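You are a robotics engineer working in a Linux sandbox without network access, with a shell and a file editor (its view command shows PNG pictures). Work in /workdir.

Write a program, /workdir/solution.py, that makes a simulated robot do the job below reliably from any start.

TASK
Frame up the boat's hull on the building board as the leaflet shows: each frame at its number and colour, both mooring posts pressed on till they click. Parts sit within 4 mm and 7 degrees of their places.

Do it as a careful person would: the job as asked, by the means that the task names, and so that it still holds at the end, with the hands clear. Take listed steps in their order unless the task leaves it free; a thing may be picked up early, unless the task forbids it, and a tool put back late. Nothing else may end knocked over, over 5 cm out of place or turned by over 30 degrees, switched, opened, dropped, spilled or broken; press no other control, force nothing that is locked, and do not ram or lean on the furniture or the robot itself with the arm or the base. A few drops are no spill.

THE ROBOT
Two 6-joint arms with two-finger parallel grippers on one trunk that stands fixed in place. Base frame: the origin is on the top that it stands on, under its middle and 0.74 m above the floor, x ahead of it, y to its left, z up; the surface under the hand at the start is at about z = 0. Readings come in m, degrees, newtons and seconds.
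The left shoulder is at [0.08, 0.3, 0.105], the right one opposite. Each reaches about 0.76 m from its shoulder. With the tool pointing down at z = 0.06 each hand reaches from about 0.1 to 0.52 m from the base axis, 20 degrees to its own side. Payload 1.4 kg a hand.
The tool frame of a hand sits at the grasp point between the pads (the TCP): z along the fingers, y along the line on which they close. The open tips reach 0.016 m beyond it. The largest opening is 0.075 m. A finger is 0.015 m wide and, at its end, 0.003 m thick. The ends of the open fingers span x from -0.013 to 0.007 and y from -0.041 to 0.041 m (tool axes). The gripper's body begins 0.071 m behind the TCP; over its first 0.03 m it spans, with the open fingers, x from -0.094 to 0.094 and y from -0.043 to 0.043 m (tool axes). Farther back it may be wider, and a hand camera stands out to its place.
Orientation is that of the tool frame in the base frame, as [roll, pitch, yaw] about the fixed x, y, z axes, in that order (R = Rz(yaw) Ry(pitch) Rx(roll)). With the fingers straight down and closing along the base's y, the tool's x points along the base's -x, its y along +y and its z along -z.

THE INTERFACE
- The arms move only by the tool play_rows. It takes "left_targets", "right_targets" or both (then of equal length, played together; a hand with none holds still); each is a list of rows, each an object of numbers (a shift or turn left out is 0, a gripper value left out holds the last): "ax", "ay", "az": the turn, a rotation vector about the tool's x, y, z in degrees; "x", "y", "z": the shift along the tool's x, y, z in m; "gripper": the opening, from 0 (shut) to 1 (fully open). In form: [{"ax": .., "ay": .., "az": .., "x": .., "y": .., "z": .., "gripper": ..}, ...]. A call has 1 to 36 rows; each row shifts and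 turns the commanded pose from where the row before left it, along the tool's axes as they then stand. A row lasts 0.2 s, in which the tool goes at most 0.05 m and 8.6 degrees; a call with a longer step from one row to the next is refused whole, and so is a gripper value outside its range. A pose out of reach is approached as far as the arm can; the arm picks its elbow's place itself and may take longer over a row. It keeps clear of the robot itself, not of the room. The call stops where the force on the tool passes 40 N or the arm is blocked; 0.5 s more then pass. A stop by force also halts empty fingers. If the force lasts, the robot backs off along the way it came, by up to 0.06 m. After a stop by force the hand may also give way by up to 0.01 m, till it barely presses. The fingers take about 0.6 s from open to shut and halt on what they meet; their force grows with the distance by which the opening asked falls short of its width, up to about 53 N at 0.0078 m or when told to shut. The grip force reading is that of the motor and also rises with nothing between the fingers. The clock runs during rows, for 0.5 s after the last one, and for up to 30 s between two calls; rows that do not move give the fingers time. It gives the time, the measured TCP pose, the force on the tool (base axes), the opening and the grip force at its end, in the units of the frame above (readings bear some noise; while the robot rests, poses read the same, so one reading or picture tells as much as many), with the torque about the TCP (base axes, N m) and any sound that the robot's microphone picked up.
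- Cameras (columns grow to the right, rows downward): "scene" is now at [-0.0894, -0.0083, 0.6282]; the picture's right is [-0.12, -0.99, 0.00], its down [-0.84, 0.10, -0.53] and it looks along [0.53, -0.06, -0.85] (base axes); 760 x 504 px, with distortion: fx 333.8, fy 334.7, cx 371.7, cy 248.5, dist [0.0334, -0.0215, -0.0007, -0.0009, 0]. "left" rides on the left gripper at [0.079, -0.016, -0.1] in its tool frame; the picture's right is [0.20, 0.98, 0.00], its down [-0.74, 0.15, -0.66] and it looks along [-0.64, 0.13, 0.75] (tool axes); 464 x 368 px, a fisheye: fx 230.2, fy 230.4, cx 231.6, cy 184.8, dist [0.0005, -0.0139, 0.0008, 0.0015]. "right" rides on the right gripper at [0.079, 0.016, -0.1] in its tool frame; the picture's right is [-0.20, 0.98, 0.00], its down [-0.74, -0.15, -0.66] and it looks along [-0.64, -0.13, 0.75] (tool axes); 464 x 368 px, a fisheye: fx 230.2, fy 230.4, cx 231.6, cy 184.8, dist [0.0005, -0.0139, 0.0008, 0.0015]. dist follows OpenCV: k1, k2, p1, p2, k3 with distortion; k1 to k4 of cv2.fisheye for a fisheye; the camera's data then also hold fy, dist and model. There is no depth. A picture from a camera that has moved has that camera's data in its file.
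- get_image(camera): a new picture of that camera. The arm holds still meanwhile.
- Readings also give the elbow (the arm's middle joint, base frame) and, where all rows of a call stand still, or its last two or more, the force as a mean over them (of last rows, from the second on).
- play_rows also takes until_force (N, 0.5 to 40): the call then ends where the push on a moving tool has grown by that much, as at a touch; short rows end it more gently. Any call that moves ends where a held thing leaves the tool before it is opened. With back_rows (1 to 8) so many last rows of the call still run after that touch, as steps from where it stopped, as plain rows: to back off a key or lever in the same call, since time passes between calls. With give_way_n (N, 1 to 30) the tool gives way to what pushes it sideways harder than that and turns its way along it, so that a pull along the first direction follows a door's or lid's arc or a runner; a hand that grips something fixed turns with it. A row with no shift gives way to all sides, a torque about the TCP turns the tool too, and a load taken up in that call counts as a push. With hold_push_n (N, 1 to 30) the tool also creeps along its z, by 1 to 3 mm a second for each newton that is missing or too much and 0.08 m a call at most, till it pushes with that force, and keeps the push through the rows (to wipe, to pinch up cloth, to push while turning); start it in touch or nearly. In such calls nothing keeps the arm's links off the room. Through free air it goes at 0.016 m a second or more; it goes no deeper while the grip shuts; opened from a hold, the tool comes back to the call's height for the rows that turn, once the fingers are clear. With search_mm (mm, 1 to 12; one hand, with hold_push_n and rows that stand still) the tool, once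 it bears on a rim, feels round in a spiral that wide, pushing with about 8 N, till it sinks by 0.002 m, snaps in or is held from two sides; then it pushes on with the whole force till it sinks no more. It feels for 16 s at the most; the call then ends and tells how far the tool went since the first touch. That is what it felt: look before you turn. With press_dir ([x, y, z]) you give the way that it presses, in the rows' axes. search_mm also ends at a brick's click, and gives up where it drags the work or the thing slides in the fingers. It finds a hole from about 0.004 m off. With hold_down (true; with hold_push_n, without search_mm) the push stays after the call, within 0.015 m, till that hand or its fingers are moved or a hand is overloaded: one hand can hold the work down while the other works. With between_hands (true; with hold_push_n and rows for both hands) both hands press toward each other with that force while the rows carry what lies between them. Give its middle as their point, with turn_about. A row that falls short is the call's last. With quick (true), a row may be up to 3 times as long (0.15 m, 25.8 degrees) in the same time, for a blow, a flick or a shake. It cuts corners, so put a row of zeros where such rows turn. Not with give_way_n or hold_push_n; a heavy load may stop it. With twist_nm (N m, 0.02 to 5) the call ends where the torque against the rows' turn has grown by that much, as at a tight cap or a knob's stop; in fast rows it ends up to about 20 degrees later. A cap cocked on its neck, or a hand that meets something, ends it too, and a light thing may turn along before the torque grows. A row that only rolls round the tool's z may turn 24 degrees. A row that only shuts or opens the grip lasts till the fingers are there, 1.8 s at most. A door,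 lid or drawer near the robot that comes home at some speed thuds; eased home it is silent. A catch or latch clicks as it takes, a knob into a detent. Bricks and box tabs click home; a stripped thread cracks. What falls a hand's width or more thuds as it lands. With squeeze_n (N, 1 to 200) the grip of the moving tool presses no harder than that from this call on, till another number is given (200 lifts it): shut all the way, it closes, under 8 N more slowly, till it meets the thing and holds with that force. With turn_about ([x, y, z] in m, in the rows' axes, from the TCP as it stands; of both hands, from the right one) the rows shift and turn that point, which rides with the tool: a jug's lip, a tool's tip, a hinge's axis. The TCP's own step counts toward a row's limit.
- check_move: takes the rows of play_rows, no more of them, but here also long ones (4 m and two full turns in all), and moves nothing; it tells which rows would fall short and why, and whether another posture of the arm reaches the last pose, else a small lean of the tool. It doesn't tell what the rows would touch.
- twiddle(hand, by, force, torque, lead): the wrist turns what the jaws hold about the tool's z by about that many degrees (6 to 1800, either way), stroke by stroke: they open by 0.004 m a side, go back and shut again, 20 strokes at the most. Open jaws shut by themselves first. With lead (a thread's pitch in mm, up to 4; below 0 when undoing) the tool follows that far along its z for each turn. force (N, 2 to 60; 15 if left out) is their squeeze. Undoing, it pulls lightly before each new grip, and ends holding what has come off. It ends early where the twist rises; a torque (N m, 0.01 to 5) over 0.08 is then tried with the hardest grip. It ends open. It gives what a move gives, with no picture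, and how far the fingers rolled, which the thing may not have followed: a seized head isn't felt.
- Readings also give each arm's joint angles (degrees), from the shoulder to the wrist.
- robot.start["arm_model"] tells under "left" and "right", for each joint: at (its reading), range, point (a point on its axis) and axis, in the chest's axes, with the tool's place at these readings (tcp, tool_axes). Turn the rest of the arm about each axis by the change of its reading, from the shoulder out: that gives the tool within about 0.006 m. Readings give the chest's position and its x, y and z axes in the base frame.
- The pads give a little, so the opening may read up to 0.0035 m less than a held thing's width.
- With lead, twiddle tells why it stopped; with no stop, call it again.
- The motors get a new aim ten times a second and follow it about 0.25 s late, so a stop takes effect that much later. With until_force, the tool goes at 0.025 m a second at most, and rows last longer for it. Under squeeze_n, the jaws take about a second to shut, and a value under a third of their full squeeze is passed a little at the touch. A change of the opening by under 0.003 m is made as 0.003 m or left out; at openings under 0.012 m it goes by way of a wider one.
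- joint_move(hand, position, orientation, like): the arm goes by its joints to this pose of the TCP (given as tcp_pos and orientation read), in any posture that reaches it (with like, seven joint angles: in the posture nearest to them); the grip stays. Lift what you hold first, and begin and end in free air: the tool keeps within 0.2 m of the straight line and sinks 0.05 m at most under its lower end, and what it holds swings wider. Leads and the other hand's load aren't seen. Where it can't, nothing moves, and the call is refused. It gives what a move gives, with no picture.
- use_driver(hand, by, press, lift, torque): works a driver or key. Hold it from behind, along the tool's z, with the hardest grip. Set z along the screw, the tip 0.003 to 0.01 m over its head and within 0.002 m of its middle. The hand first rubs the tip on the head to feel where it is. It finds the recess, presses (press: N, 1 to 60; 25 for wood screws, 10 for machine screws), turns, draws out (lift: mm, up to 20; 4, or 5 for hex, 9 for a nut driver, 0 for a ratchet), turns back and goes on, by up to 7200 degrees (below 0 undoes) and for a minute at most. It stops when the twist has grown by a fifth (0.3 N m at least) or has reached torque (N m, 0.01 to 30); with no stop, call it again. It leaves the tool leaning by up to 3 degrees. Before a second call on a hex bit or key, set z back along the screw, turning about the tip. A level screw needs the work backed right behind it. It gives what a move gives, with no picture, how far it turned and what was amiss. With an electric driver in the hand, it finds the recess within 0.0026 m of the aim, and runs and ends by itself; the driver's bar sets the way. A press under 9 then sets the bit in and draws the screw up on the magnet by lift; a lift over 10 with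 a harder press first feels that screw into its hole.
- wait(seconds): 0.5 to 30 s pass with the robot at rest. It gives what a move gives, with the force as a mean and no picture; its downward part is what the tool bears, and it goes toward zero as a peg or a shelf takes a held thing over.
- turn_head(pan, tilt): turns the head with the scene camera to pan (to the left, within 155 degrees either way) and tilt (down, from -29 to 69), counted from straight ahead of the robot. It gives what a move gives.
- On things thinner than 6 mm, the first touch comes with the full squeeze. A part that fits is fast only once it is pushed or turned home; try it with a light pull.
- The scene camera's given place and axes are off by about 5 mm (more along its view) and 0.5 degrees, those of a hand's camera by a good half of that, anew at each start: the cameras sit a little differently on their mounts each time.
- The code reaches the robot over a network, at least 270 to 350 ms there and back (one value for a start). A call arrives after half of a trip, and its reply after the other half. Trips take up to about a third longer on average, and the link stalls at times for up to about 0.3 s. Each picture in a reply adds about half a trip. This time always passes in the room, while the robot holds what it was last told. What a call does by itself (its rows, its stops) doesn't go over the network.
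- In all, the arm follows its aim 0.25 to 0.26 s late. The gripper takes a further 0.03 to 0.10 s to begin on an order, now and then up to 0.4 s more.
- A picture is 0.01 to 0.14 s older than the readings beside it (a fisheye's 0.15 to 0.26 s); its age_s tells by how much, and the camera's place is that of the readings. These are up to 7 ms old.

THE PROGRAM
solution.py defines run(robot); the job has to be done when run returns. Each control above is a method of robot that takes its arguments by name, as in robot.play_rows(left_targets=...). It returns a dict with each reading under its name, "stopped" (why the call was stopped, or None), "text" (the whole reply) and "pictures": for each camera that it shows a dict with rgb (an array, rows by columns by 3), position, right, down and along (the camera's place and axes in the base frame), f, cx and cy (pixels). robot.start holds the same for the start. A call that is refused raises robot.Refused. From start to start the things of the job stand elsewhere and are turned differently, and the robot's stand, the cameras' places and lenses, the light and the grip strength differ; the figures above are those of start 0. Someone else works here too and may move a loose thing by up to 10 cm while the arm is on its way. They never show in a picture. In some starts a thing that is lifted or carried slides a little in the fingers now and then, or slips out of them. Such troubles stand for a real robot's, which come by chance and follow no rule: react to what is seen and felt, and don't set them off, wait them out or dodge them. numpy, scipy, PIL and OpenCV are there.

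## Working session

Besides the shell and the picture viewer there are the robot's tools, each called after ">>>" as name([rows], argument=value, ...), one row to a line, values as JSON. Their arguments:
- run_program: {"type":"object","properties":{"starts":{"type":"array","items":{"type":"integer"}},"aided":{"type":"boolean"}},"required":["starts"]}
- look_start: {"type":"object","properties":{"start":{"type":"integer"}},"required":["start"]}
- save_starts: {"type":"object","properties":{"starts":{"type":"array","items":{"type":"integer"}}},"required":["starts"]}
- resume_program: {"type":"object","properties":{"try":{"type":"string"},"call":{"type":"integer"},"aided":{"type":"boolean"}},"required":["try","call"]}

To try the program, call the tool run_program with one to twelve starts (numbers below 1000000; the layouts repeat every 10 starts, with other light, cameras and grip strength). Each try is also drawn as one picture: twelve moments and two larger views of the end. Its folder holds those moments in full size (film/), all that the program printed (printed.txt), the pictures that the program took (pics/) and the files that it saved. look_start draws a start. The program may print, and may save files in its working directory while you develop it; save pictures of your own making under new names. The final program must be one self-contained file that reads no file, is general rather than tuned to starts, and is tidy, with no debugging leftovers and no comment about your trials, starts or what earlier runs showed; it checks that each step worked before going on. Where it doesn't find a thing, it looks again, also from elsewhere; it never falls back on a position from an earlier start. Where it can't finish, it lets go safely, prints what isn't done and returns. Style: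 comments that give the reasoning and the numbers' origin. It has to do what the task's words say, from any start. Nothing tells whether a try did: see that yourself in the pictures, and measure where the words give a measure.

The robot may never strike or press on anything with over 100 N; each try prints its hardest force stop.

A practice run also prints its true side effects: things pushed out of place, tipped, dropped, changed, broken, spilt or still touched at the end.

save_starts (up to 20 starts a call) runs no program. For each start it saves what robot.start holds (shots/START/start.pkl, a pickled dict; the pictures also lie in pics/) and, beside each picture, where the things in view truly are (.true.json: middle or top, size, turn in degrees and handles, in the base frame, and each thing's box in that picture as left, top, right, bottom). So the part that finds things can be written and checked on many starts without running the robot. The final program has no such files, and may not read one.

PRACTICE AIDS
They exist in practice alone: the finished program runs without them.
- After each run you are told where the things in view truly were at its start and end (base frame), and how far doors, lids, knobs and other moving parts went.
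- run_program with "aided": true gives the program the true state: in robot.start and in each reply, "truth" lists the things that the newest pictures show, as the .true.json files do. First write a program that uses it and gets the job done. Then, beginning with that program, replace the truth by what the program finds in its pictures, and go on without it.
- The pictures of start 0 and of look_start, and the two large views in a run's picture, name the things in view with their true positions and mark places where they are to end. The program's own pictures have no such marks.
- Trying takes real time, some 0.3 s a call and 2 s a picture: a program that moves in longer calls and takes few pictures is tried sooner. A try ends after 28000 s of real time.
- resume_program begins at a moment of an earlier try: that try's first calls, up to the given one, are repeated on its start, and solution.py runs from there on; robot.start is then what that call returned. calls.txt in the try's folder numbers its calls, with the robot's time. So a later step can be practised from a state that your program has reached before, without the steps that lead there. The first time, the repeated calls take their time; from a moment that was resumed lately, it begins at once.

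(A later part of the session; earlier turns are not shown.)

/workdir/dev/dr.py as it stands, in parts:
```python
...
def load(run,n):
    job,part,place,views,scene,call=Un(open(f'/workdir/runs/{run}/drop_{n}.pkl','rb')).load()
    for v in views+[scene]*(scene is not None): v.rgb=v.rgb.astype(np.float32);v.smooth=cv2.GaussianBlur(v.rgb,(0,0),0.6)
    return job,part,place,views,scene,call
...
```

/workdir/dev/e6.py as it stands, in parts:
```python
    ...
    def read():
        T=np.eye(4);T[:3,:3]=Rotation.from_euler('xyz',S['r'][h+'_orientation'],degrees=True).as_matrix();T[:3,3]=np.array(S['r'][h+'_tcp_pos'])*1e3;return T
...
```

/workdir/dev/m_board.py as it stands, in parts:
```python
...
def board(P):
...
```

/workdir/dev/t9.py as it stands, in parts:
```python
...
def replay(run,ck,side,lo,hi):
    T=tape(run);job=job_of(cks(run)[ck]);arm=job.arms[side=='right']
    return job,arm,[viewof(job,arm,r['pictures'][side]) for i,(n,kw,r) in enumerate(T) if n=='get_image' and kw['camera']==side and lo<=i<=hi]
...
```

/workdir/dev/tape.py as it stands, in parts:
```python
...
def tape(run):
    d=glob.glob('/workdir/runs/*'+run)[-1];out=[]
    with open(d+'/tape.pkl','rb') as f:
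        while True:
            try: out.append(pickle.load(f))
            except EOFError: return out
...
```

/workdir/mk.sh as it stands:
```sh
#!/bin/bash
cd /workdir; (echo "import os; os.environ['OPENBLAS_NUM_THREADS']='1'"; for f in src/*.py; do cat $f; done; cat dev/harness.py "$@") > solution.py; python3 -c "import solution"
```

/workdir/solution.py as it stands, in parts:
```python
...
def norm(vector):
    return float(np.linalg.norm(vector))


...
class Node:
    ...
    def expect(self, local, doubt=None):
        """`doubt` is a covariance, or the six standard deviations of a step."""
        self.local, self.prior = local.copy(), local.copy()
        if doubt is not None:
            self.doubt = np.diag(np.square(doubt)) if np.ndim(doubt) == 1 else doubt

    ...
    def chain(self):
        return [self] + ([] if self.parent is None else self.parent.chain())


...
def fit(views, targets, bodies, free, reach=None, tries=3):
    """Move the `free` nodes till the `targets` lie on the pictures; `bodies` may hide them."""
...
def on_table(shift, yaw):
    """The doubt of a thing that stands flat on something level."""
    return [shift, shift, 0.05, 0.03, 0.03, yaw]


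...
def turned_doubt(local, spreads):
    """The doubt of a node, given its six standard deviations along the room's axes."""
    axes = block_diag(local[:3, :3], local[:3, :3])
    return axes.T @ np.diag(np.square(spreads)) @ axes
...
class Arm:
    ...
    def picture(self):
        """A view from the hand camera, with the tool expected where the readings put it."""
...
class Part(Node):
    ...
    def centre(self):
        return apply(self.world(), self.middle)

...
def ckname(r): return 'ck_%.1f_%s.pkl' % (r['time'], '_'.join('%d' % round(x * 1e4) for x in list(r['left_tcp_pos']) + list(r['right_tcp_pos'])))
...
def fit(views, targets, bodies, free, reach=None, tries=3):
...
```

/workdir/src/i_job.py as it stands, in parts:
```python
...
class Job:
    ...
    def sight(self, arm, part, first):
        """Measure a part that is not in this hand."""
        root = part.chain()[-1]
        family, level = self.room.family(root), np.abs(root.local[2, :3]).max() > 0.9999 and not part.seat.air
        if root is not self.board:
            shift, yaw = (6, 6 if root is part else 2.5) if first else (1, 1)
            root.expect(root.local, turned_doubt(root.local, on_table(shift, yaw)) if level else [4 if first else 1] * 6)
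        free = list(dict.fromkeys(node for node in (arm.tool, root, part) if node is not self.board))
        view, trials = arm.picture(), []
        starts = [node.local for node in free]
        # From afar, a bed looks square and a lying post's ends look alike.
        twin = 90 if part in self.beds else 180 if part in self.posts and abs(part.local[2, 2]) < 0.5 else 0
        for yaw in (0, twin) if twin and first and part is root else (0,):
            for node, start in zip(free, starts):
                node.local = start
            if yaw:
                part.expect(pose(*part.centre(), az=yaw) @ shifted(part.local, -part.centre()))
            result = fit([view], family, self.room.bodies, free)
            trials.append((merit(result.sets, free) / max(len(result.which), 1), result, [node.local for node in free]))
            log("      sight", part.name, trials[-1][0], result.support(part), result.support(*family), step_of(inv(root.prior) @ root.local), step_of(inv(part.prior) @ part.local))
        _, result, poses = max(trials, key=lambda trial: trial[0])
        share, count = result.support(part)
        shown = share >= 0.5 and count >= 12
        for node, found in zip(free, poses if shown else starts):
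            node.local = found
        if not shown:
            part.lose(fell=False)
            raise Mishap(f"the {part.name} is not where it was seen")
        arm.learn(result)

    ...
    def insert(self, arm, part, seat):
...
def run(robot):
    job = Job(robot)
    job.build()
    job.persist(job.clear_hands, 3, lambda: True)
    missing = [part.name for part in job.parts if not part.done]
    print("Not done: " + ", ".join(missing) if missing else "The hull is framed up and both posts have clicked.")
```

```bash
cd /workdir && cat src/g_arm.py; cat dev/harness.py; cat lg.sh; cat dev/hook_drop.py
```

```text
# ---------------------------------------------------------------- the arms
# A finger's thickness and far edge at five levels of the tool's z, measured in the
# hand cameras' pictures.  Its near face lies at x = 7.
FINGER = np.array([(16, 2.5, -4.2), (0, 4.3, -20.8), (-16, 7.3, -33.8), (-34, 14.2, -49), (-50, 19.9, -60)])
TIP = pose(1.4, 0, 16)  # between the fingers' ends
FULL_OPENING = 75.0
STIFFNESS = np.array([200, 150, 170, 80, 20, 10.0])  # N m / rad, from the joints' give under a push
PARKED = np.array([115, 0, 75, 95, 0, 0.0])       # folded, beside and behind the work
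OUT_OF_SIGHT = np.array([135, 28, 42, 97, 0, 0.0])  # hides none of the table from the scene camera


def finger_shell(sign):
    """The two faces of a finger that a hand camera sees; their edges tell where the camera sits."""
    front = [(0, 16)] + [(sign * thick, z) for z, thick, _ in FINGER] + [(0, -50)]
    inner = [(6.8, 16)] + [(far, z) for z, _, far in FINGER] + [(6.8, -50)]
    return Shape([Solid(front, 0, 6.8, 7, "hand"), Solid(inner, 1, -0.1, 0.1, "hand")])


def finger_bulk(sign):
    """A little more than all that a finger and its slide can hide."""
    solids = [box((-94, 9), (-sign * 40, sign * 26), (-90, -47), "hand")]
    levels = np.linspace(16, -50, 9)
    thick, far = (np.interp(-levels, -FINGER[:, 0], FINGER[:, k]) for k in (1, 2))
    for k in range(8):
        outline = [(7.3, levels[k] + 0.3), (far[k] - 0.5, levels[k] + 0.3), (far[k + 1] - 0.5, levels[k + 1]), (7.3, levels[k + 1])]
        solids.append(Solid(outline, 1, *sorted((-sign * 0.3, sign * thick[k + 1])), "hand"))
    return Shape(solids)


def finger_pose(sign, opening):
    """The fingers splay by 2.5 degrees, so that their tips meet first."""
    return pose(0, sign * (opening / 2 - 0.2), 16, sign * 2.5) @ pose(z=-16)


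FINGER_BULKS = {sign: finger_bulk(sign) for sign in (1, -1)}
WRIST_BULK = Shape([box((-80, -8), (-36, 36), (-215, -90), "hand"), box((-8, 108), (-38, 38), (-130, -86), "hand")])


def hand_bodies(tool, opening):
    """A hand as something that hides things and is in the way."""
    return [Node(finger_pose(sign, opening), None, tool, FINGER_BULKS[sign]) for sign in (1, -1)] + [
        Node(np.eye(4), None, tool, WRIST_BULK)]


def hand_balls(sign, opening):
    """Balls (x, y, z, radius) in the tool's frame that stand for the hand in checks for room."""
    balls = []
    for z in (14.7, 10, 5, 0, -8, -16, -25, -34, -43):
        thick, far = (np.interp(-z, -FINGER[:, 0], FINGER[:, k]) for k in (1, 2))
        radius, splay = thick / 2, (16 - z) * 0.04
        balls += [(x, side * (opening / 2 + radius + splay), z, radius) for side in (1, -1)
                  for x in np.linspace(far + radius, 7 - radius, 2 if z > 3 else 3)]
    balls += [(x, y, -72, 16) for x in (-80, -55, -30, -6) for y in (-29, 0, 29)]
    balls += [(-44, 0, z, 34) for z in (-105, -140, -175)]
    return np.array(balls + [(20, -5 * sign, -114, 15), (50, -10 * sign, -108, 16), (85, -17 * sign, -107, 23)])


def camera_pose(picture):
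    axes = Rotation.from_matrix(np.array([picture["right"], picture["down"], picture["along"]]).T)
    return pose(*np.array(picture["position"]) * 1000, *axes.as_rotvec(degrees=True))


class Mishap(Exception):
    """A step did not work out and has to be tried again."""


class Arm:
    """An arm's readings and command, and what the pictures have taught about its errors.

    The readings are off by a few degrees in the joints.  Those offsets, and the foot's place
    relative to the board, are learnt by a Kalman filter; `fix` is what is left over at one place."""

    def __init__(self, robot, side):
        self.robot, self.side, self.sign = robot, side, 1 if side == "left" else -1
        self.foot = pose(60, 300 * self.sign)
        self.error, self.error_doubt = np.zeros(9), np.diag(np.square([1.5, 1, 1, 2.5, 1.5, 3.5, 6, 6, 1.5]))
        self.fix, self.fresh, self.held, self.snapped, self.other = np.eye(4), True, None, False, None
        self.lag, self.sides, self.glides = np.zeros(6), np.ones(6), 0
        self.friction = np.array([0.05, 0.2, 0.3, 0.7, 0.65, 0.6])
        self.tool = Node(np.eye(4))
        self.palm = Node(np.eye(4), parent=self.tool)
        self.shells = [Node(np.eye(4), None, self.tool, finger_shell(sign)) for sign in (1, -1)]
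        self.note(robot.start)
        self.aim = self.joints
        self.mount = inv(self.foot @ links(self.joints)[-1]) @ camera_pose(robot.start["pictures"][side])
        self.camera = Node(self.mount, [2, 2, 3.4, 0.3, 0.3, 0.3], self.tool)

    def note(self, reply):
        self.reply = reply
        self.snapped |= "snap" in reply["text"]
        turned = Rotation.from_euler("xyz", reply[self.side + "_orientation"], degrees=True)
        reading = pose(*np.array(reply[self.side + "_tcp_pos"]) * 1000, *turned.as_rotvec(degrees=True))
        self.joints = solve(inv(self.foot) @ reading)
        self.tool.local = self.true_pose(self.joints) @ self.fix
        self.opening = reply[self.side + "_width"] * 1000
        self.hand = hand_bodies(self.tool, self.opening)
        for shell, finger in zip(self.shells, self.hand):
            shell.local = finger.local

    def in_the_way(self):
        """The other hand is parked, unless it holds something."""
        return self.other.hand if self.other.held else []

    def true_pose(self, joints, error=None):
        error = self.error if error is None else error
        return shifted(self.foot, error[6:]) @ links(joints + error[:6])[-1]

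    def joints_for(self, tools):
        return solve(inv(shifted(self.foot, self.error[6:])) @ tools @ inv(self.fix)) - self.error[:6]

    def picture(self):
        """A view from the hand camera, with the tool expected where the readings put it."""
        reply = self.robot.get_image(camera=self.side)
        picture = reply["pictures"][self.side]
        self.snapped |= "snap" in reply["text"]
        self.joints = solve(inv(self.foot) @ camera_pose(picture) @ inv(self.mount))
        slopes = self.slopes()
        # Play in the gears: about 0.25 degrees in the wrist, less in the large joints.
        play = np.diag(np.square([0.12, 0.12, 0.12, 0.3, 0.3, 0.3, 0.6, 0.6, 0.6]))
        doubt = slopes @ (play + self.error_doubt * self.fresh) @ slopes.T
        self.tool.expect(self.true_pose(self.joints) @ self.fix, doubt)
        return View(picture, self.camera, self.hand[:2] + self.in_the_way())

    def snapshot(self):
        """A view that keeps its own pose when the arm moves on."""
        view = self.picture()
        tool = Node(self.tool.local, self.tool.doubt)
        view.node, view.fingers = Node(self.camera.local, None, tool), hand_bodies(tool, self.opening)[:2]
        return view

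    def slopes(self):
        back = inv(self.true_pose(self.joints))
        return np.stack([step_of(back @ self.true_pose(self.joints, self.error + nudge)) * 100
                         for nudge in np.eye(9) * 0.01], 1)

    def learn(self, result):
        """Take over the tool pose that a fit found."""
        if self.fresh:
            gain = self.error_doubt @ self.slopes().T @ np.linalg.inv(self.tool.doubt)
            self.error = self.error + gain @ step_of(inv(self.tool.prior) @ self.tool.local)
            self.error_doubt = self.error_doubt - gain @ (self.tool.doubt - result.spread(self.tool)) @ gain.T
            self.error_doubt += np.diag(np.square([0.05] * 6 + [0.3] * 3))  # they change with posture
        self.fix, self.fresh = inv(self.true_pose(self.joints)) @ self.tool.local, False

    def balls(self, joints, opening, load=None):
        """Centres (in the room) and radii of the hand's and the links' balls, for a stack of joints."""
        frames = [shifted(self.foot, self.error[6:]) @ frame for frame in links(joints + self.error[:6])]
        hand = hand_balls(self.sign, opening)
        if load is not None:
            hand = np.vstack([hand, np.insert(load, 3, 2, 1)])
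        centres = [np.einsum("nij,kj->nki", frames[4][:, :3, :3], hand[:, :3]) + frames[4][:, None, :3, 3]]
        for one, other, count in ((3, 2, 2), (2, 1, 5), (1, 0, 5)):
            share = np.arange(count)[:, None] / count
            centres.append(frames[one][:, None, :3, 3] * (1 - share) + frames[other][:, None, :3, 3] * share)
        return np.concatenate(centres, 1), np.concatenate([hand[:, 3], np.full(12, 40.0)])

    def play(self, aims, opening=None, **options):
        """Take the command through these joints, one in each row; False if the call was stopped."""
        rows = [dict(zip(("x", "y", "z", "ax", "ay", "az"), map(float, step * [1e-3, 1e-3, 1e-3, 1, 1, 1])))
                for step in self.steps([self.aim, *aims])]
        if opening is not None:
            rows[0]["gripper"] = float(np.clip(opening / FULL_OPENING, 0, 1))
        for first in range(0, len(rows), 36):
            self.note(self.robot.play_rows(**{self.side + "_targets": rows[first:first + 36]}, **options))
            stopped = self.reply["stopped"] or "out of reach" in self.reply["text"]
            # After a stop, the robot counts on from where it is.
            self.aim = self.joints if stopped else aims[:first + 36][-1]
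            if self.held and (self.opening < 1.2 or "left the tool" in self.reply["text"]):
                part, self.held = self.held, None
                part.lose(fell=True)
                raise Mishap(f"the {part.name} slipped out of the fingers")
            if stopped:
                return False
        return True

    @staticmethod
    def steps(joints):
        tools = links(np.array(joints))[-1]
        return [step_of(inv(one) @ other) for one, other in zip(tools, tools[1:])]

    def paced(self, path, pace, rest=0):
        """Aims along a path of joints, at most `pace` mm apart, and `rest` more at its end."""
        corners = np.array([self.aim, *path])
        fine = np.vstack([np.linspace(one, other, 8, endpoint=False) for one, other in zip(corners, corners[1:])]
                         + [corners[-1:]])
        effort = [max(norm(step[:3]) / pace, norm(step[3:]) / min(pace / 2, 7.5)) for step in self.steps(fine)]
        effort = np.cumsum([0] + effort) + np.arange(len(fine)) * 1e-9
        marks = np.linspace(0, effort[-1], int(np.ceil(effort[-1])) + 1)[1:]
        return [*np.stack([np.interp(marks, effort, joint) for joint in fine.T], 1)] + [corners[-1]] * rest

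    def aim_for(self, tools):
        return self.joints_for(tools) + self.lag

    def line(self, goal, pace, rest=0):
        """Aims along the straight line to a true pose."""
        start = self.true_pose(self.aim - self.lag) @ self.fix
        step = step_of(inv(start) @ goal)
        shares = np.linspace(0, 1, 2 + int(norm(step[:3]) / 15))[1:]
        return self.paced(self.aim_for(np.array([start @ pose(*step * share) for share in shares])), pace, rest)

    def glide(self, goal):
        """Come down to a true pose so that it can be hit again.

        The joints stick, so small corrections do nothing or too much.  Each joint is
        therefore backed off past its friction and eased in from the side that the way
        on down keeps it on.  It then trails its aim by much the same `lag` every time."""
        joints = self.joints_for(goal)
        back = self.joints_for(pose(z=10) @ goal) - joints
        if not self.glides:
            self.sides = np.where(back < -0.01, -1, 1)
            self.lag = -self.sides * self.friction
        back = self.sides * np.maximum(np.abs(back), [0, 1, 1, 2.4, 2.6, 2.6])
        x, y = links(np.array([joints, joints + back]))[-1][:, :2, 3].T
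        back[0] = -np.diff(np.arctan2(y, x))[0] / DEG  # the pan hardly sticks; it undoes the swing
        aim = joints + self.lag
        if not self.play(self.paced([aim + back], 12, 2) + [aim + back * share for share in (0.7, 0.45, 0.25, 0.1, 0, 0)]):
            return False
        self.glides += 1
        log("       lag", self.sides * (self.joints - aim), step_of(links(self.joints)[-1])[:3] - step_of(links(joints)[-1])[:3])
        self.lag = self.lag + (aim - self.joints - self.lag) * (0.85 if self.glides == 1 else 0.6)
        self.friction += (-self.sides * self.lag - self.friction) * 0.15
        return True

    def nudge(self, motions):
        """Take the command, as it stands, through these motions of the room's frame."""
        return self.play(list(self.joints_for(np.array(motions) @ self.true_pose(self.aim) @ self.fix)))

    def shift(self, offsets):
        return self.nudge([pose(*offset) for offset in offsets])

    def springs(self, point):
        """The change of aim that makes a force of one newton, along each axis, at a point of the load."""
        local = apply(inv(self.true_pose(self.joints)), point)
        lever = np.array([apply(self.true_pose(self.joints + nudge), local) - point for nudge in np.eye(6) * 0.01]) * 100
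        return lever / STIFFNESS[:, None] / 1000 / DEG ** 2

    def grip(self, opening):
        self.play([self.aim] * 2, opening)


class Room:
    """All that the arms must keep clear of."""

    def __init__(self):
        self.bodies, self.gaps = [], None

    def family(self, root):
        """A thing and all that it bears."""
        return [body for body in self.bodies if root in body.chain()]

    def set_clutter(self, masks):
        self.gaps = [cv2.distanceTransform((~mask).astype(np.uint8), cv2.DIST_L2, 5) * CELL - CELL / 2 for mask in masks]

    def distance(self, points, limits, without=(), also=()):
        """How far the points are from everything, as far as their limits."""
        x, y, z = points.T
        result = np.minimum(limits, np.hypot(x, y) - 45)  # the camera's mast
        if self.gaps:
            def gap(kind, ahead):
                cells = np.rint((np.stack([ahead, y]) - CELLS[0, 0, :2, None]) / CELL).astype(int)
                return self.gaps[kind][cells[0].clip(0, len(CELLS) - 1), cells[1].clip(0, CELLS.shape[1] - 1)]

            # The low things on the table are at most 50 mm high; the cards lean back by about 30 degrees.
            result = np.minimum(result, np.hypot(gap(0, x), (z - 50).clip(0)))
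            result = np.minimum(result, np.hypot(gap(1, x - 0.5 * z), (z - 260).clip(0)))
        for body in [*self.bodies, *also]:
            if body not in without:
                result = body.shape.distance(apply(inv(body.world()), points), result)
        return result

    def clearance(self, arm, joints, opening, load=None, without=(), floor=0.0, enough=30.0):
        """The least gap between the arm and anything else, for each of a stack of joints."""
        centres, radii = arm.balls(joints, opening, load)
        limits = np.minimum(radii + enough, centres[..., 2] - floor)
        limits[:, -12:] = radii[-12:] + enough
        for y in (300, -300):  # the other arm's foot, and the hand against its own
            column = np.linalg.norm(centres - np.clip(centres, [60, y, 0], [60, y, 130 if y * arm.sign > 0 else 400]), axis=-1)
            count = len(radii) - (5 if y * arm.sign > 0 else 0)
            limits[:, :count] = np.minimum(limits, column - 70)[:, :count]
        upper_arm = np.linalg.norm(centres[:, :-12, None] - centres[:, None, -5:], axis=-1).min(-1) - 50
        limits[:, :-12] = np.minimum(limits[:, :-12], upper_arm)
        gaps = self.distance(centres.reshape(-1, 3), limits.ravel(), without, arm.in_the_way()).reshape(limits.shape)
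        return (gaps - radii).min(1)




# ================= development harness (not part of the final program)
import pickle, glob, os, sys, time, traceback, io
np.set_printoptions(precision=1, suppress=True, linewidth=220)
DEV = dict(calls=0, time=0.0, looks=0, tape=[], robot=None)
def fmt(a):
    if isinstance(a, tuple): return '(' + ','.join(fmt(b) for b in a) + ')'
    if isinstance(a, float): return f'{a:.2f}'
    if isinstance(a, np.ndarray) and a.ndim == 1 and a.dtype.kind == 'f': return '[' + ' '.join(f'{x:.1f}' if abs(a).max() > 1 else f'{x:.2f}' for x in a) + ']'
    return str(a)
def log(*a):
    with open('log.txt', 'a') as f: f.write(f"{DEV['time']:.0f} #{DEV['calls']} L{DEV['looks']} " + ' '.join(fmt(b) for b in a) + '\n')
class Tap:
    def __init__(self, robot):
        DEV['robot'] = robot; self.start = robot.start; self.Refused = robot.Refused
    def __reduce__(self): return (str, ('tap',))
    def __getattr__(self, name):
        def call(**kw):
            r = getattr(DEV['robot'], name)(**kw); DEV['calls'] += 1; DEV['time'] = r.get('time') or DEV['time']
            with open('tape.pkl', 'ab') as f: pickle.dump((name, kw, dict(r)), f)
            extra = [l for l in r['text'].split('\n') if not l.startswith(('left_', 'right_', 'chest', 'head', 'time')) and 'joints allow' not in l and 'mean force' not in l and l.strip()] if name != 'get_image' else []
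            if extra: log('  TEXT', extra)
            return r
        return call
class Pk(pickle.Pickler):
    def persistent_id(self, o):
        if isinstance(o, type) and globals().get(o.__name__) is o and o.__module__ == Job.__module__: return o.__name__
class Un(pickle.Unpickler):
    def persistent_load(self, n): return globals()[n]
def ckname(r): return 'ck_%.1f_%s.pkl' % (r['time'], '_'.join('%d' % round(x * 1e4) for x in list(r['left_tcp_pos']) + list(r['right_tcp_pos'])))
def checkpoint(job):
    r = DEV['robot'].play_rows(left_targets=[{}]); DEV['calls'] += 1
    with open('tape.pkl', 'ab') as f: pickle.dump(('checkpoint', {}, dict(r)), f)
    for a in job.arms: a.reply = {k: v for k, v in a.reply.items() if k != 'pictures'}
    with open(ckname(r), 'wb') as f: Pk(f).dump((job, DEV['calls'], DEV['looks']))
    log('CHECKPOINT call', DEV['calls'], 'cpu', time.process_time())
_fit = fit
def fit(views, targets, bodies, free, reach=None, tries=3):
    DEV['depth'] = DEV.get('depth', 0) + 1
    try: res = _fit(views, targets, bodies, free, reach, tries)
    finally: DEV['depth'] -= 1
    if views[0].fisheye and not DEV['depth']:
        DEV['looks'] += 1; sc = 2; e = res.sets[0]; moved = e.linearise([])[0]
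        im = cv2.resize((255 * (views[0].rgb[..., ::-1] / 255) ** 0.75).astype(np.uint8), None, fx=sc, fy=sc, interpolation=cv2.INTER_CUBIC)
        for p, q in zip(e.pixel + moved[:, None] * e.normal, res.agreed):
            cv2.circle(im, tuple(np.round(((p + 0.5) * sc - 0.5) * 16).astype(int)), 14, (0, 255, 0) if q > 0.15 else (0, 0, 255), -1, cv2.LINE_AA, 4)
        cv2.putText(im, 'L%d' % DEV['looks'], (5, 25), 0, 0.8, (0, 255, 255), 2)
        os.makedirs('L', exist_ok=True); cv2.imwrite('L/%d.jpg' % DEV['looks'], im, [cv2.IMWRITE_JPEG_QUALITY, 85])
    return res
def nearest_ck(r):
    nums = lambda n: np.array([float(x) for x in os.path.basename(n)[3:-4].split('_')])
    return min(glob.glob('/workdir/runs/*/ck_*.pkl'), key=lambda n: (np.abs(nums(n) - nums(ckname(r))) * [20, 1, 1, 1, 1, 1, 1]).sum() - 1e-9 * os.path.getmtime(n))
def run(robot):
    cv2.setNumThreads(1)
    tap = Tap(robot)
    with open('tape.pkl', 'ab') as f: pickle.dump(('start', {}, dict(robot.start)), f)
    if robot.start['time'] > 1:
        job, DEV['calls'], DEV['looks'] = Un(open(nearest_ck(robot.start), 'rb')).load()
        job.robot = tap
        for a in job.arms: a.robot = tap
        job = refresh(job); DEV['resumed'] = True
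    else: job = Job(tap)
    try:
        job.build()
        job.persist(job.clear_hands, 3, lambda: True)
        print('NOT DONE', [part.name for part in job.parts if not part.done]); log('END', [part.name for part in job.parts if not part.done])
    except Exception as e:
        log('CRASH', traceback.format_exc()); print('CRASH', repr(e))
_prepare = Job.prepare
Job.prepare = lambda self, k: None if DEV.get('resumed') else _prepare(self, k)
def refresh(job):
    """Carry an old pickled job over to the present shapes, grips and seats."""
    class Fake: start = pickle.load(open('/workdir/shots/0/start.pkl', 'rb'))
    new = Job(Fake); new.robot = job.robot
    node = {id(a): b for a, b in zip([job.board, job.stand] + job.racks + job.parts, [new.board, new.stand] + new.racks + new.parts)}
    for a, b in zip([job.board, job.stand] + job.racks, [new.board, new.stand] + new.racks): b.local, b.prior = a.local, a.prior; b.doubt = getattr(a, 'doubt', None)
    new.board.doubt = None
    seats = {id(a): b for a, b in zip(job.slots, new.slots)}
    for p, q in zip(job.parts, new.parts): seats.update({id(a): b for a, b in zip(p.homes, q.homes)})
    seat = lambda s: s and (seats.get(id(s)) or Seat(node.get(id(s.bearer)), s.local, s.rise, air=s.air))
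    for p, q in zip(job.parts, new.parts):
        q.local, q.prior, q.doubt, q.done, q.fell = p.local, p.prior, p.doubt, p.done, getattr(p, 'fell', False)
        q.parent = node.get(id(p.parent), p.parent)
        q.seat, q.last_seat = seat(p.seat), seat(getattr(p, 'last_seat', p.seat))
        if p is job.last: new.last = q
    for a, b in zip(job.arms, new.arms):
        for k, v in vars(b).items():
            if not hasattr(a, k): setattr(a, k, v)
        a.held = node.get(id(a.held)); a.hand = hand_bodies(a.tool, a.opening)
    job.arms[0].other, job.arms[1].other = job.arms[::-1]
    new.arms, new.room.gaps, new.upset, new.busy = job.arms, job.room.gaps, getattr(job, 'upset', False), getattr(job, 'busy', None)
    if getattr(job, 'errand', None): new.errand = job.errand._replace(seat=seat(job.errand.seat))
    new.room.bodies = [node.get(id(b), b) for b in job.room.bodies]
    return new
#!/bin/bash
# lg.sh RUN [maxindent] [from-regex] : compact log
d=$(ls -d /workdir/runs/*$1 | tail -1); n=${2:-4}
awk -v n=$n -v f="${3:-.}" '$0~f{on=1} on&&/^[0-9]+ #/{s=$0; sub(/^[0-9]+ #[0-9]+ L[0-9]+ /,"",s); match(s,/^ */); if (RLENGTH<=n && s!~/^CHECKP/) {if (RLENGTH==0) print; else print $3 s}}' $d/log.txt | sed 's/-0\.0\b/0/g; s/\b0\.0\b/0/g; s/  */ /g' | cut -c1-${W:-170}
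# experiment: data on fallen parts (starts >= 40 drop on purpose)
START = int(os.getcwd().split('start')[-1]) if 'start' in os.getcwd().split('/')[-1] else 0
def collect(job, arm, part):
    place = apply(part.world(), part.middle) * [1, 1, 0] + 30 * UP
    held_at = part.world(); arm.held = None; part.parent = part.seat = None; part.local = held_at
    job.room.bodies.remove(part)
    arm.grip(75); arm.play(arm.line(pose(z=40) @ arm.tool.world(), 12))
    views = job.views_of(place)
    truth = [a.reply.get('truth') for a in job.arms]
    search = job.overview() if START < 40 or part in job.posts or DEV['n'] % 3 == 0 else None
    for a in job.arms: a.reply = {k: v for k, v in a.reply.items() if k != 'pictures'}
    for v in views + ([search.view] if search else []): v.rgb = v.rgb.astype(np.uint8); v.smooth = None
    with open('drop_%d.pkl' % DEV['n'], 'wb') as f: Pk(f).dump((job, part, place, views, search and search.view, DEV['calls']))
    log('COLLECTED', DEV['n'], part.name, place, len(views)); DEV['n'] += 1
    for g in job.steps + [job.parts]:
        if part in g: g.remove(part)
DEV['n'] = 0
_build = Job.build
def build(self):
    if START >= 40: return drops(self)
    for _ in range(4):
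        try: return _build(self)
        except Slip:
            arm = next(a for a in self.arms if a.held); self.mishaps = 0
            collect(self, arm, arm.held)
Job.build = build
_play = Arm.play
def play(self, aims, opening=None, **kw):
    if self.held and DEV.get('drop'):
        h, dx, dy = DEV.pop('drop'); top = pose(z=h) @ self.tool.world()
        _play(self, self.line(top, 10))
        if dx: _play(self, self.line(pose(dx, dy) @ top, 20))
        held, self.held = self.held, None
        _play(self, [self.aim] * 3, self.opening + 5); self.held = held
        raise Slip('dropped')
    return _play(self, aims, opening, **kw)
Arm.play = play
def drops(self):
    rng = np.random.default_rng(START)
    self.survey()
    for arm in self.arms: self.calibrate(arm)
    self.keel.rest_in(self.keel.seat, on_table(1.5, 0.3))
    order = [self.frames[k] for k in rng.permutation(8)[:6]] + [self.beds[k] for k in rng.permutation(3)[:2]] + self.posts + [self.decks[START % 2], self.stringers[START // 2 % 2], self.keel]
    for part in order:
        if not part.seat: continue
        try:
            for _ in range(2):
                pl = Planner(self.room, self.arms, part, part.homes); g = part.grips
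                move = cheapest(pl.move(arm, g, st, part.homes, np.minimum(pl.ends[arm], 30) * (part is self.keel)) for arm, st in pl.starts(g).items())
                if move is None: log('NO GRIP', part.name); break
                h = part.seat.rise * rng.uniform(0.5, 1) if part in self.frames else rng.uniform(15, 70)
                far = rng.random() < 0.25
                DEV['drop'] = (h + 40 * far, *(rng.normal(size=2) * 20 * far)); log('DROP', part.name, DEV['drop'])
                self.take(part, move)
        except Slip: collect(self, move.arm, part)
        except Mishap as e:
            log('MISHAP', e); move.arm.play(move.arm.line(pose(z=60) @ move.arm.tool.world(), 12))
```

```bash
cd /workdir && cat dev/tape.py dev/ck.py dev/L.py; ls dev runs | head -120; cat src/h_plan.py | sed -n 1,140p
```

```text
from dv import *
def tape(run):
    d=glob.glob('/workdir/runs/*'+run)[-1];out=[]
    with open(d+'/tape.pkl','rb') as f:
        while True:
            try: out.append(pickle.load(f))
            except EOFError: return out
def joints(T,h):
    foot=pose(60,300 if h=='left' else -300);C=toolpose(T[0][2],h);out=[]
    for i,(n,kw,r) in enumerate(T):
        if n=='get_image':
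            if kw['camera']==h: out.append((i,'pic',None,solve(inv(foot)@campose(r['pictures'][h])@inv(inv(toolpose(T[0][2],h))@campose(T[0][2]['pictures'][h]))),None))
            continue
        if h+'_targets' not in kw: continue
        for row in kw[h+'_targets']: C=C@pose(*[row.get(k,0)*s for k,s in zip(('x','y','z','ax','ay','az'),(1e3,1e3,1e3,1,1,1))])
        R=toolpose(r,h);out.append((i,len(kw[h+'_targets']),solve(inv(foot)@C),solve(inv(foot)@R),R[:3,3]-C[:3,3],r[h+'_force']))
        if r['stopped']: C=R
    return out
if __name__=='__main__':
    last=None
    for o in joints(tape(sys.argv[1]),sys.argv[2]):
        if int(sys.argv[3])<=o[0]<=int(sys.argv[4]):
            if o[1]=='pic': print('     pic moved',o[3]-last[3]) if abs(o[3]-last[3]).max()>0.12 else 0
            else: print(o[0],o[1],o[2].round(0),'dcmd',o[2]-last[2],'lag',o[3]-o[2],o[4].round(1),o[5])
        if o[1]!='pic': last=o
# load checkpoints / replay looks offline
from tape import *
def log(*a): pass
import dv as _dv
for _f in sorted(glob.glob("/workdir/src/[i-z]_*.py")): exec(open(_f).read())
class Un(pickle.Unpickler):
    def persistent_load(self, n): return globals()[n]
def cks(run):
    d=glob.glob('/workdir/runs/*'+run)[-1]
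    return sorted(glob.glob(d+'/ck_*.pkl'),key=lambda f:float(os.path.basename(f).split('_')[1]))
def job_of(f): return Un(open(f,'rb')).load()[0]
def viewof(job,arm,pic):
    j=solve(inv(arm.foot)@camera_pose(pic)@inv(arm.mount))
    tool=Node(arm.true_pose(j),[3,3,3,1,1,1]);return View(pic,Node(arm.camera.local,None,tool)),tool
import sys,cv2,glob
sys.path.insert(0,'/workdir/dev')
from mont import mont
d=glob.glob('/workdir/runs/*'+sys.argv[1])[-1];cols=int(sys.argv[2])
ims=[cv2.imread(f'{d}/L/{k}.jpg')[:600] for k in sys.argv[3:]]
mont(ims,cols,'/workdir/tmp/a.png',min(1,1600/cols/928))
dev:
L.py
Z.py
a14.py
a4.py
b1.py
cam.py
ck.py
dr.py
dry.py
dv.py
e1.py
e10.py
e2.py
e3.py
e4.py
e5.py
e6.py
e7.py
e8.py
e9.py
f2.py
f3.py
f4.py
h1.py
h2.py
h3.py
harness.py
hook1.py
hook_draw.py
hook_drop.py
hook_feel.py
hook_peck.py
hook_tilt.py
k0.py
kin.py
lay.py
m1.py
m_arm.py
m_arm2.py
m_bed.py
m_board.py
m_deck.py
m_fing.py
m_fing2.py
m_frame.py
m_keel.py
m_str.py
mont.py
p1.py
p2.py
p3.py
p4.py
pk.py
pl.sh
plot.py
q1.py
q2.py
r1.py
r2.py
s35.py
show.py
sv.py
t1.py
t10.py
t11.py
t2.py
t3.py
t4.py
t5.py
t6.py
t7.py
t8.py
t9.py
tape.py
xlib.py

runs:
002_start8
003_start4
004_start4
005_start14
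006_start14
007_start14
008_start14
008_start23
009_start14
010_start14
010_start23
011_start0
011_start1
011_start2
011_start3
011_start4
011_start5
011_start6
011_start7
011_start8
011_start9
012_start14
013_start14
014_start14
015_start12
015_start14
016_start12
016_start14
017_start12
017_start14
018_start12
018_start14
019_start12
019_start14
020_start12
020_start14
020_start16
020_start21
021_start14
022_start14
023_start14
024_start14
# ---------------------------------------------------------------- parts, grips and seats

def pinches(places, headings, level, width):
    """Ways to hold an upright part, as (tool pose in the part's frame, width, price).

    A place is (x, y, the height that no finger may pass, price); the pads are to meet the part at height `level`."""
    rows = []
    for (x, y, floor, price), heading, pitch in itertools.product(places, headings, range(-15, 61, 5)):
        rise = 5.6 * abs(np.sin(pitch * DEG))  # half the tip's width
        ahead = max(level - floor - rise, 0) * np.tan(pitch * DEG) * 0.6
        tip = pose(x, y, floor + rise, az=heading) @ pose(ahead) @ pointing(0, pitch)
        rows.append((tip @ inv(TIP), width, price + (max(pitch - 25, -pitch, 0) / 15) ** 2))
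    return rows


def clamps(points, axis, width, depths):
    """Ways to hold a fallen part from any side, closing along one of its axes with the tips so far past a point."""
    closing = (pose(az=-90), np.eye(4), pose(ax=90))[axis]
    return [(pose(*point) @ closing @ pose(ay=angle) @ pose(z=depth, az=flip) @ inv(TIP), width, 8 / (1 + depth))
            for point, depth, angle, flip in itertools.product(points, depths, range(0, 360, 10), (0, 180))]


class Grips:
    def __init__(self, rows):
        self.poses, self.widths, self.prices = (np.array(column, float) for column in zip(*rows))


class Gate:
    """A height above its seat at which a part can catch, at one of its `ends`, on its way down.

    It is to pass so far `aside` in x and y; the `play` in x and y is 0 where that way does not matter.
    A gate that is too tight to be hit is felt for, with a `draw` to that x, aiming so far (`depth`) below it."""

    def __init__(self, height, play, aside=(0, 0), ends=(0,), draw=0, depth=0):
        self.height, self.play, self.ends, self.draw, self.depth = height, np.array(play, float), np.array(ends), draw, depth
        self.place = np.append(aside, height).astype(float)

    def level(self, error):
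        """The height of the part's highest end."""
        return error[2] + (-self.ends * error[4] * DEG).max()

    def hover(self, tilt):
        """Where the part's lowest end is a good 2 mm above the gate, even when it is 0.3 degrees off."""
        return self.place + UP * (2 + (self.ends * tilt * DEG).max() + np.ptp(self.ends) / 200)


class Hunch:
    """The odds of where a gate lies by the pictures' measure, which is a little biased.  Each miss rules out a place."""

    OFFSETS = np.stack(np.meshgrid(*[np.linspace(-3, 3, 61)] * 2), -1)

    def __init__(self, gate):
        self.play, self.firmness = gate.play, 1.0
        spread = np.square(self.OFFSETS / 0.6).sum(-1)
        self.odds = np.exp(-spread / 2) + 0.04 * np.exp(-spread / 12)

    def miss(self, offset):
        gap = (self.OFFSETS - offset) * (self.play > 0) / (self.play + 1e-9)
        self.odds *= 1 - 0.8 * np.exp(-np.square(gap).sum(-1))

    def best(self):
        """Where to aim, given that the arm scatters by 0.3 mm."""
        odds = cv2.GaussianBlur(self.odds, (0, 0), 3)
        return np.append(self.OFFSETS[np.unravel_index(odds.argmax(), odds.shape)] * (self.play > 0), 0)


class Seat:
    """A place for a part, in the frame of what bears it (None for the table, or in the `air`).

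    The part is clear of its neighbours `rise` above the place, and goes in with this `tilt` about y."""

    def __init__(self, bearer, local, rise, gates=(), tilt=0.0, air=False):
        self.bearer, self.local, self.rise, self.gates, self.tilt, self.air = bearer, local, rise, gates, tilt, air

    def world(self):
        return self.local if self.bearer is None else self.bearer.world() @ self.local

    def passes(self):
        """Offsets, in the room, at which the hand needs room on its way in and out."""
        offsets = [0 * UP, 10 * UP] + ([gate.place + 8 * UP for gate in self.gates] or [20 * UP])
        offsets = np.array(offsets + [np.append(offsets[2][:2], max(self.rise, LOOK_HEIGHT))])
        return offsets * UP + offsets * (1 - UP) @ self.world()[:3, :3].T


class Part(Node):
    """A loose part; it looks the same after a turn by `period` (1 for a round one), and so in all its `ways`.

    The `grips` can put it into one of its `homes`, the `rescues` only get it off the table, where it
    can lie on one of its `faces` (given as turns)."""

    def __init__(self, name, shape, paint, period, homes, grips, rescues=(), faces=()):
        super().__init__(np.eye(4), on_table(1, 1), None, shape)
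        self.name, self.paint, self.period, self.homes = name, paint, period, homes
        self.middle, self.faces = shape.corners.mean(0), [np.eye(4)] + [pose(0, 0, 0, *face) for face in faces]
        self.radius = norm(shape.high - self.middle)
        turns = [pose(az=yaw) for yaw in range(0, 360, max(period, 30))]
        if len(shape.solids) == 1 and shape.solids[0].is_box:  # a plain bar has no top or bottom
            turns += [one @ pose(ax=180) for one in turns]
        self.ways = np.array([pose(*self.middle) @ one @ pose(*-self.middle) for one in turns])
        self.grips, self.rescues = Grips(grips), Grips(grips + [row for row in rescues if self.spares(*row[:2])])
        self.seat = self.last_seat = None
        self.done = self.fell = False

    def spares(self, hold, width):
        """Whether the open hand keeps clear of the part."""
        balls = hand_balls(1, width + 2 * OPEN_GAP)
        return (self.shape.distance(apply(hold, balls[:, :3]), balls[:, 3] + 4) > balls[:, 3] + 2).all()

    def distance_between(self, one, other):
        """How far the part's corners are, at most, from one pose to the other."""
        corners = apply(one, self.shape.corners)
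        return min(np.linalg.norm(apply(other @ way, self.shape.corners) - corners, axis=1).max() for way in self.ways)

    def rest_in(self, seat, doubt):
        self.seat, self.last_seat, self.parent, self.fell = seat, seat, seat.bearer, False
        self.expect(seat.local, doubt)

    def lose(self, fell):
        """It is no longer known where the part is; its pose is the last that it had."""
        self.seat, self.fell = None, fell
        if fell:
            self.local, self.parent = self.world(), None

    def shun(self, hold):
        """Make a grip that has failed dearer, and those much like it."""
        for grips in (self.grips, self.rescues):
            off = inv(hold @ TIP) @ grips.poses @ TIP
            grips.prices += 5 * ((np.linalg.norm(off[:, :3, 3], axis=1) < 4) & (off[:, 2, 2] > 0.98))

    def centre(self):
        return apply(self.world(), self.middle)

    def error(self, seat):
        """The step from the seat to where the part is, the nearest way round."""
        step = min((step_of(inv(seat.world()) @ self.world() @ way) for way in self.ways), key=lambda step: norm(step[3:]))
        return step * [1, 1, 1, 1, 1, self.period > 1]


def make_parts(board):
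    """The parts in the leaflet's order."""
```

```bash
cd /workdir && for s in 51 52 54 55 56 57 58 59; do echo == $s; grep -E "sight|PLAN" runs/031_start$s/log.txt | awk '/PLAN/{p=1;next} p{print; p=0}' | awk '{print $1,$3,$5,$6,$7,$8,$9,$10,$11,$12,$13,$14,$15,$16,$17,$18}' | awk '{s=$0; match(s,/\([0-9.]+,/); v=substr(s,RSTART+1,RLENGTH-2); if (v<0.75) print s}'; done; grep -n -B3 -A6 "MISHAP" runs/031_start56/log.txt | cut -c1-190 | head -70
```

```text
== 51
== 52
== 54
== 55
702 L160 ballast saddle 0.29 (0.57,86) (0.57,86) [-11.2 -6.8 -0.0 -0.0 -0.0 -4.3] [-11.2 -6.8 -0.0
== 56
706 L137 motor bed 0.13 (0.49,83) (0.49,83) [12.3 -11.0 -0.0 0.0 -0.0 -3.5] [12.3 -11.0 -0.0
== 57
== 58
== 59
637 L141 servo bed 0.02 (0.08,79) (0.08,79) [8.0 4.8 0.0 -0.0 0.0 2.4] [8.0 4.8 0.0
343-699 #362 L136 PLAN motor bed right home 30 [-0.3 0.0 28.7] 1.30
344-706 #364 L137       sight motor bed 0.13 (0.49,83) (0.49,83) [12.3 -11.0 -0.0 0.0 -0.0 -3.5] [12.3 -11.0 -0.0 0.0 -0.0 -3.5]
345-706 #364 L138       sight motor bed 0.12 (0.61,74) (0.61,74) [-10.0 -14.7 -0.0 0.0 -0.0 1.3] [-10.0 -14.7 -0.0 0.0 -0.0 1.3]
346:706 #364 L138 MISHAP the motor bed is not where it was seen
347-706 #365 L138 CHECKPOINT call 365 cpu 43.31
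348-720 #371 L138 found motor bed 0.82 [275.6 -552.3 69.3]
349-742 #382 L140       hunt motor bed 1878.0743 0.99 241 [261.7 -560.8 16.2] 0.53
350-742 #382 L141       hunt motor bed 839.94354 0.70 164 [261.2 -559.6 17.3] 91.37
351-742 #382 L142       hunt motor bed 825.57666 0.70 179 [261.2 -559.7 17.8] 89.15
352-742 #382 L143       hunt motor bed 1271.7087 0.90 254 [261.6 -560.7 16.7] 89.35
```

```bash
cd /workdir && python3 - <<'E'
import re
p='src/i_job.py';s=open(p).read()
old=s[s.index('        if root is not self.board:\n            shift, yaw'):s.index('        view, trials = arm.picture(), []')]
new='''        if root is not self.board:
            # The head's measure is the worse, the farther a thing stands from the board.
            shift = 5 + norm(part.centre() - self.board.local[:3, 3]) / 100 if first else 1
            yaw = 1 if not first else 6 if root is part else 2.5
            root.expect(root.local, turned_doubt(root.local, on_table(shift, yaw)) if level else [4 if first else 1] * 6)
        free = [node for node in (arm.tool, *part.chain()) if node is not self.board]
'''
s=s.replace(old,new)
s=s.replace("result = fit([view], family, self.room.bodies, free)\n            trials","result = fit([view], family, self.room.bodies, free, tries=8 if first else 3)\n            trials")
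open(p,'w').write(s)
E
cat > dev/replay.py <<'E'
# replay.py RUN CALL N : from the checkpoint at CALL, feed N taped replies to the present code (dev build in solution.py)
import sys,os,glob,pickle,shutil
sys.path.insert(0,'/workdir');import solution as S
d=glob.glob('/workdir/runs/*'+sys.argv[1])[-1];call,n=int(sys.argv[2]),int(sys.argv[3])
T=[]
with open(d+'/tape.pkl','rb') as f:
    while len(T)<call+n+2:
        try:T.append(pickle.load(f))
        except EOFError:break
while T[call][0]!='checkpoint':call-=1
os.makedirs('/workdir/runs/999_replay',exist_ok=True);os.chdir('/workdir/runs/999_replay')
for f in glob.glob('*.*')+glob.glob('L/*'):os.remove(f)
class Done(BaseException):pass
class Fake:
    start=T[call][2];k=call
    class Refused(Exception):pass
    def __getattr__(self,name):
        def f(**kw):
            if Fake.k>=len(T):raise Done
            nm,_,r=T[Fake.k]
            if (nm=='get_image')!=(name=='get_image'):print('diverged at',Fake.k,nm,name);raise Done
            Fake.k+=1;return r
        return f
S.nearest_ck=lambda r:d+'/'+S.ckname(r)
try:S.run(Fake())
except Done:pass
for f in glob.glob('*.pkl'):os.remove(f)
print(''.join(l[:200].rstrip()+'\n' for l in open('log.txt') if ' lag ' not in l))
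E
./mk.sh; python3 dev/replay.py 031_start56 362 4; grep -n "L160 \|L161 " runs/031_start55/log.txt | cut -c1-150 | head -5;  grep -n -B2 -A2 "L274 " runs/031_start51/log.txt | cut -c1-170 | head -12
```

```text
diverged at 364 get_image play_rows
0 #363 L136 CHECKPOINT call 363 cpu 2.78
0 #364 L136 CHECKPOINT call 364 cpu 2.79
0 #364 L136 PLAN motor bed right home 30 [-0.3 0.0 28.7] 1.30

346:702 #369 L160       sight ballast saddle 0.29 (0.57,86) (0.57,86) [-11.2 -6.8 -0.0 -0.0 -0.0 -4.3] [-11.2 -6.8 -0.0 -0.0 -0.0 -4.3]
347:702 #369 L161       sight ballast saddle 0.47 (0.91,74) (0.91,74) [-6.4 4.8 -0.0 -0.0 0.0 -3.9] [-6.4 4.8 -0.0 -0.0 0.0 -3.9]
348:702 #370 L161 CHECKPOINT call 370 cpu 48.39
349:702 #370 L161 PLAN ballast saddle right home 30 [1.5 0.0 24.2] 6.81
532-1042 #568 L273   gate 0 [-1.3 3.6 -2.3 0.6 2.4 -0.6]
533-1044 #569 L273   down [-2.2 3.9 -2.2 0.9 2.5 -0.4]
534:1048 #573 L274       sight second stringer 0.29 (0.52,52) (0.66,739) [0.00 0.00 0.00 0.00 0.00 0.00] [-0.0 1.2 -1.9 2.3 -0.2 -0.2]
535:1048 #573 L274 RESULT second stringer [-0.0 1.2 -1.9 2.3 -0.2 -0.2]
536:1048 #574 L274 CHECKPOINT call 574 cpu 83.10
537:1048 #574 L274 PLAN afterdeck left home 35 [44.8 -1.3 14.4] 1.24
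538-1063 #578 L275       sight afterdeck 0.67 (1.00,243) (1.00,243) [3.9 -1.3 0.0 -0.0 0.0 -0.5] [3.9 -1.3 0.0 -0.0 0.0 -0.5]
539-1066 #579 L275        lag [0.22 0.72 -0.67 0.26 0.55 0.50] [0.1 1.8 4.2]
```

```bash
cd /workdir && python3 - <<'E'
p='dev/replay.py';s=open(p).read()
s=s.replace("            if Fake.k>=len(T):raise Done\n","            while Fake.k<len(T) and T[Fake.k][0]=='checkpoint':Fake.k+=1\n            if Fake.k>=len(T):raise Done\n")
s=s.replace("try:S.run(Fake())","S.checkpoint=lambda job:None\ntry:S.run(Fake())")
open(p,'w').write(s)
E
python3 dev/replay.py 031_start56 362 4;  python3 dev/replay.py 031_start55 367 4; python3 dev/replay.py 031_start51 560 14 | tail -4
```

```text
diverged at 367 play_rows get_image
0 #362 L136 PLAN motor bed right home 30 [-0.3 0.0 28.7] 1.30
706 #364 L137       sight motor bed 0.42 (0.94,80) (0.94,80) [15.4 -12.5 0.0 -0.0 -0.0 -0.7] [15.4 -12.5 0.0 -0.0 -0.0 -0.7]
706 #364 L138       sight motor bed 0.19 (0.60,77) (0.60,77) [-10.2 -8.1 0.0 -0.0 0.0 -1.4] [-10.2 -8.1 0.0 -0.0 0.0 -1.4]

0 #367 L159 PLAN ballast saddle right home 30 [2.7 0.0 20.7] 4.49
702 #369 L160       sight ballast saddle 0.31 (0.57,87) (0.57,87) [-12.2 -7.2 -0.0 -0.0 -0.0 -4.3] [-12.2 -7.2 -0.0 -0.0 -0.0 -4.3]
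702 #369 L161       sight ballast saddle 0.48 (0.91,74) (0.91,74) [-6.8 5.2 -0.0 -0.0 0.0 -3.9] [-6.8 5.2 -0.0 -0.0 0.0 -3.9]
702 #369 L161 PLAN ballast saddle right home 30 [1.5 0.0 24.2] 6.53
708 #371 L162       sight ballast saddle 0.37 (0.84,79) (0.84,79) [-0.7 -1.5 -0.0 -0.0 -0.0 -0.7] [-0.7 -1.5 -0.0 -0.0 -0.0 -0.7]
708 #371 L163       sight ballast saddle 0.22 (0.66,74) (0.66,74) [-2.4 5.8 0.0 -0.0 0.0 -0.4] [-2.4 5.8 0.0 -0.0 0.0 -0.4]

1048 #573 L274       sight second stringer 0.30 (0.59,54) (0.70,744) [0.00 0.00 0.00 0.00 0.00 0.00] [-0.0 1.4 -1.5 1.8 0.6 -0.8]
1048 #573 L274 RESULT second stringer [-0.0 1.4 -1.5 1.8 0.6 -0.8]
1048 #573 L274 PLAN afterdeck left home 35 [44.8 -1.3 14.4] 1.24
```

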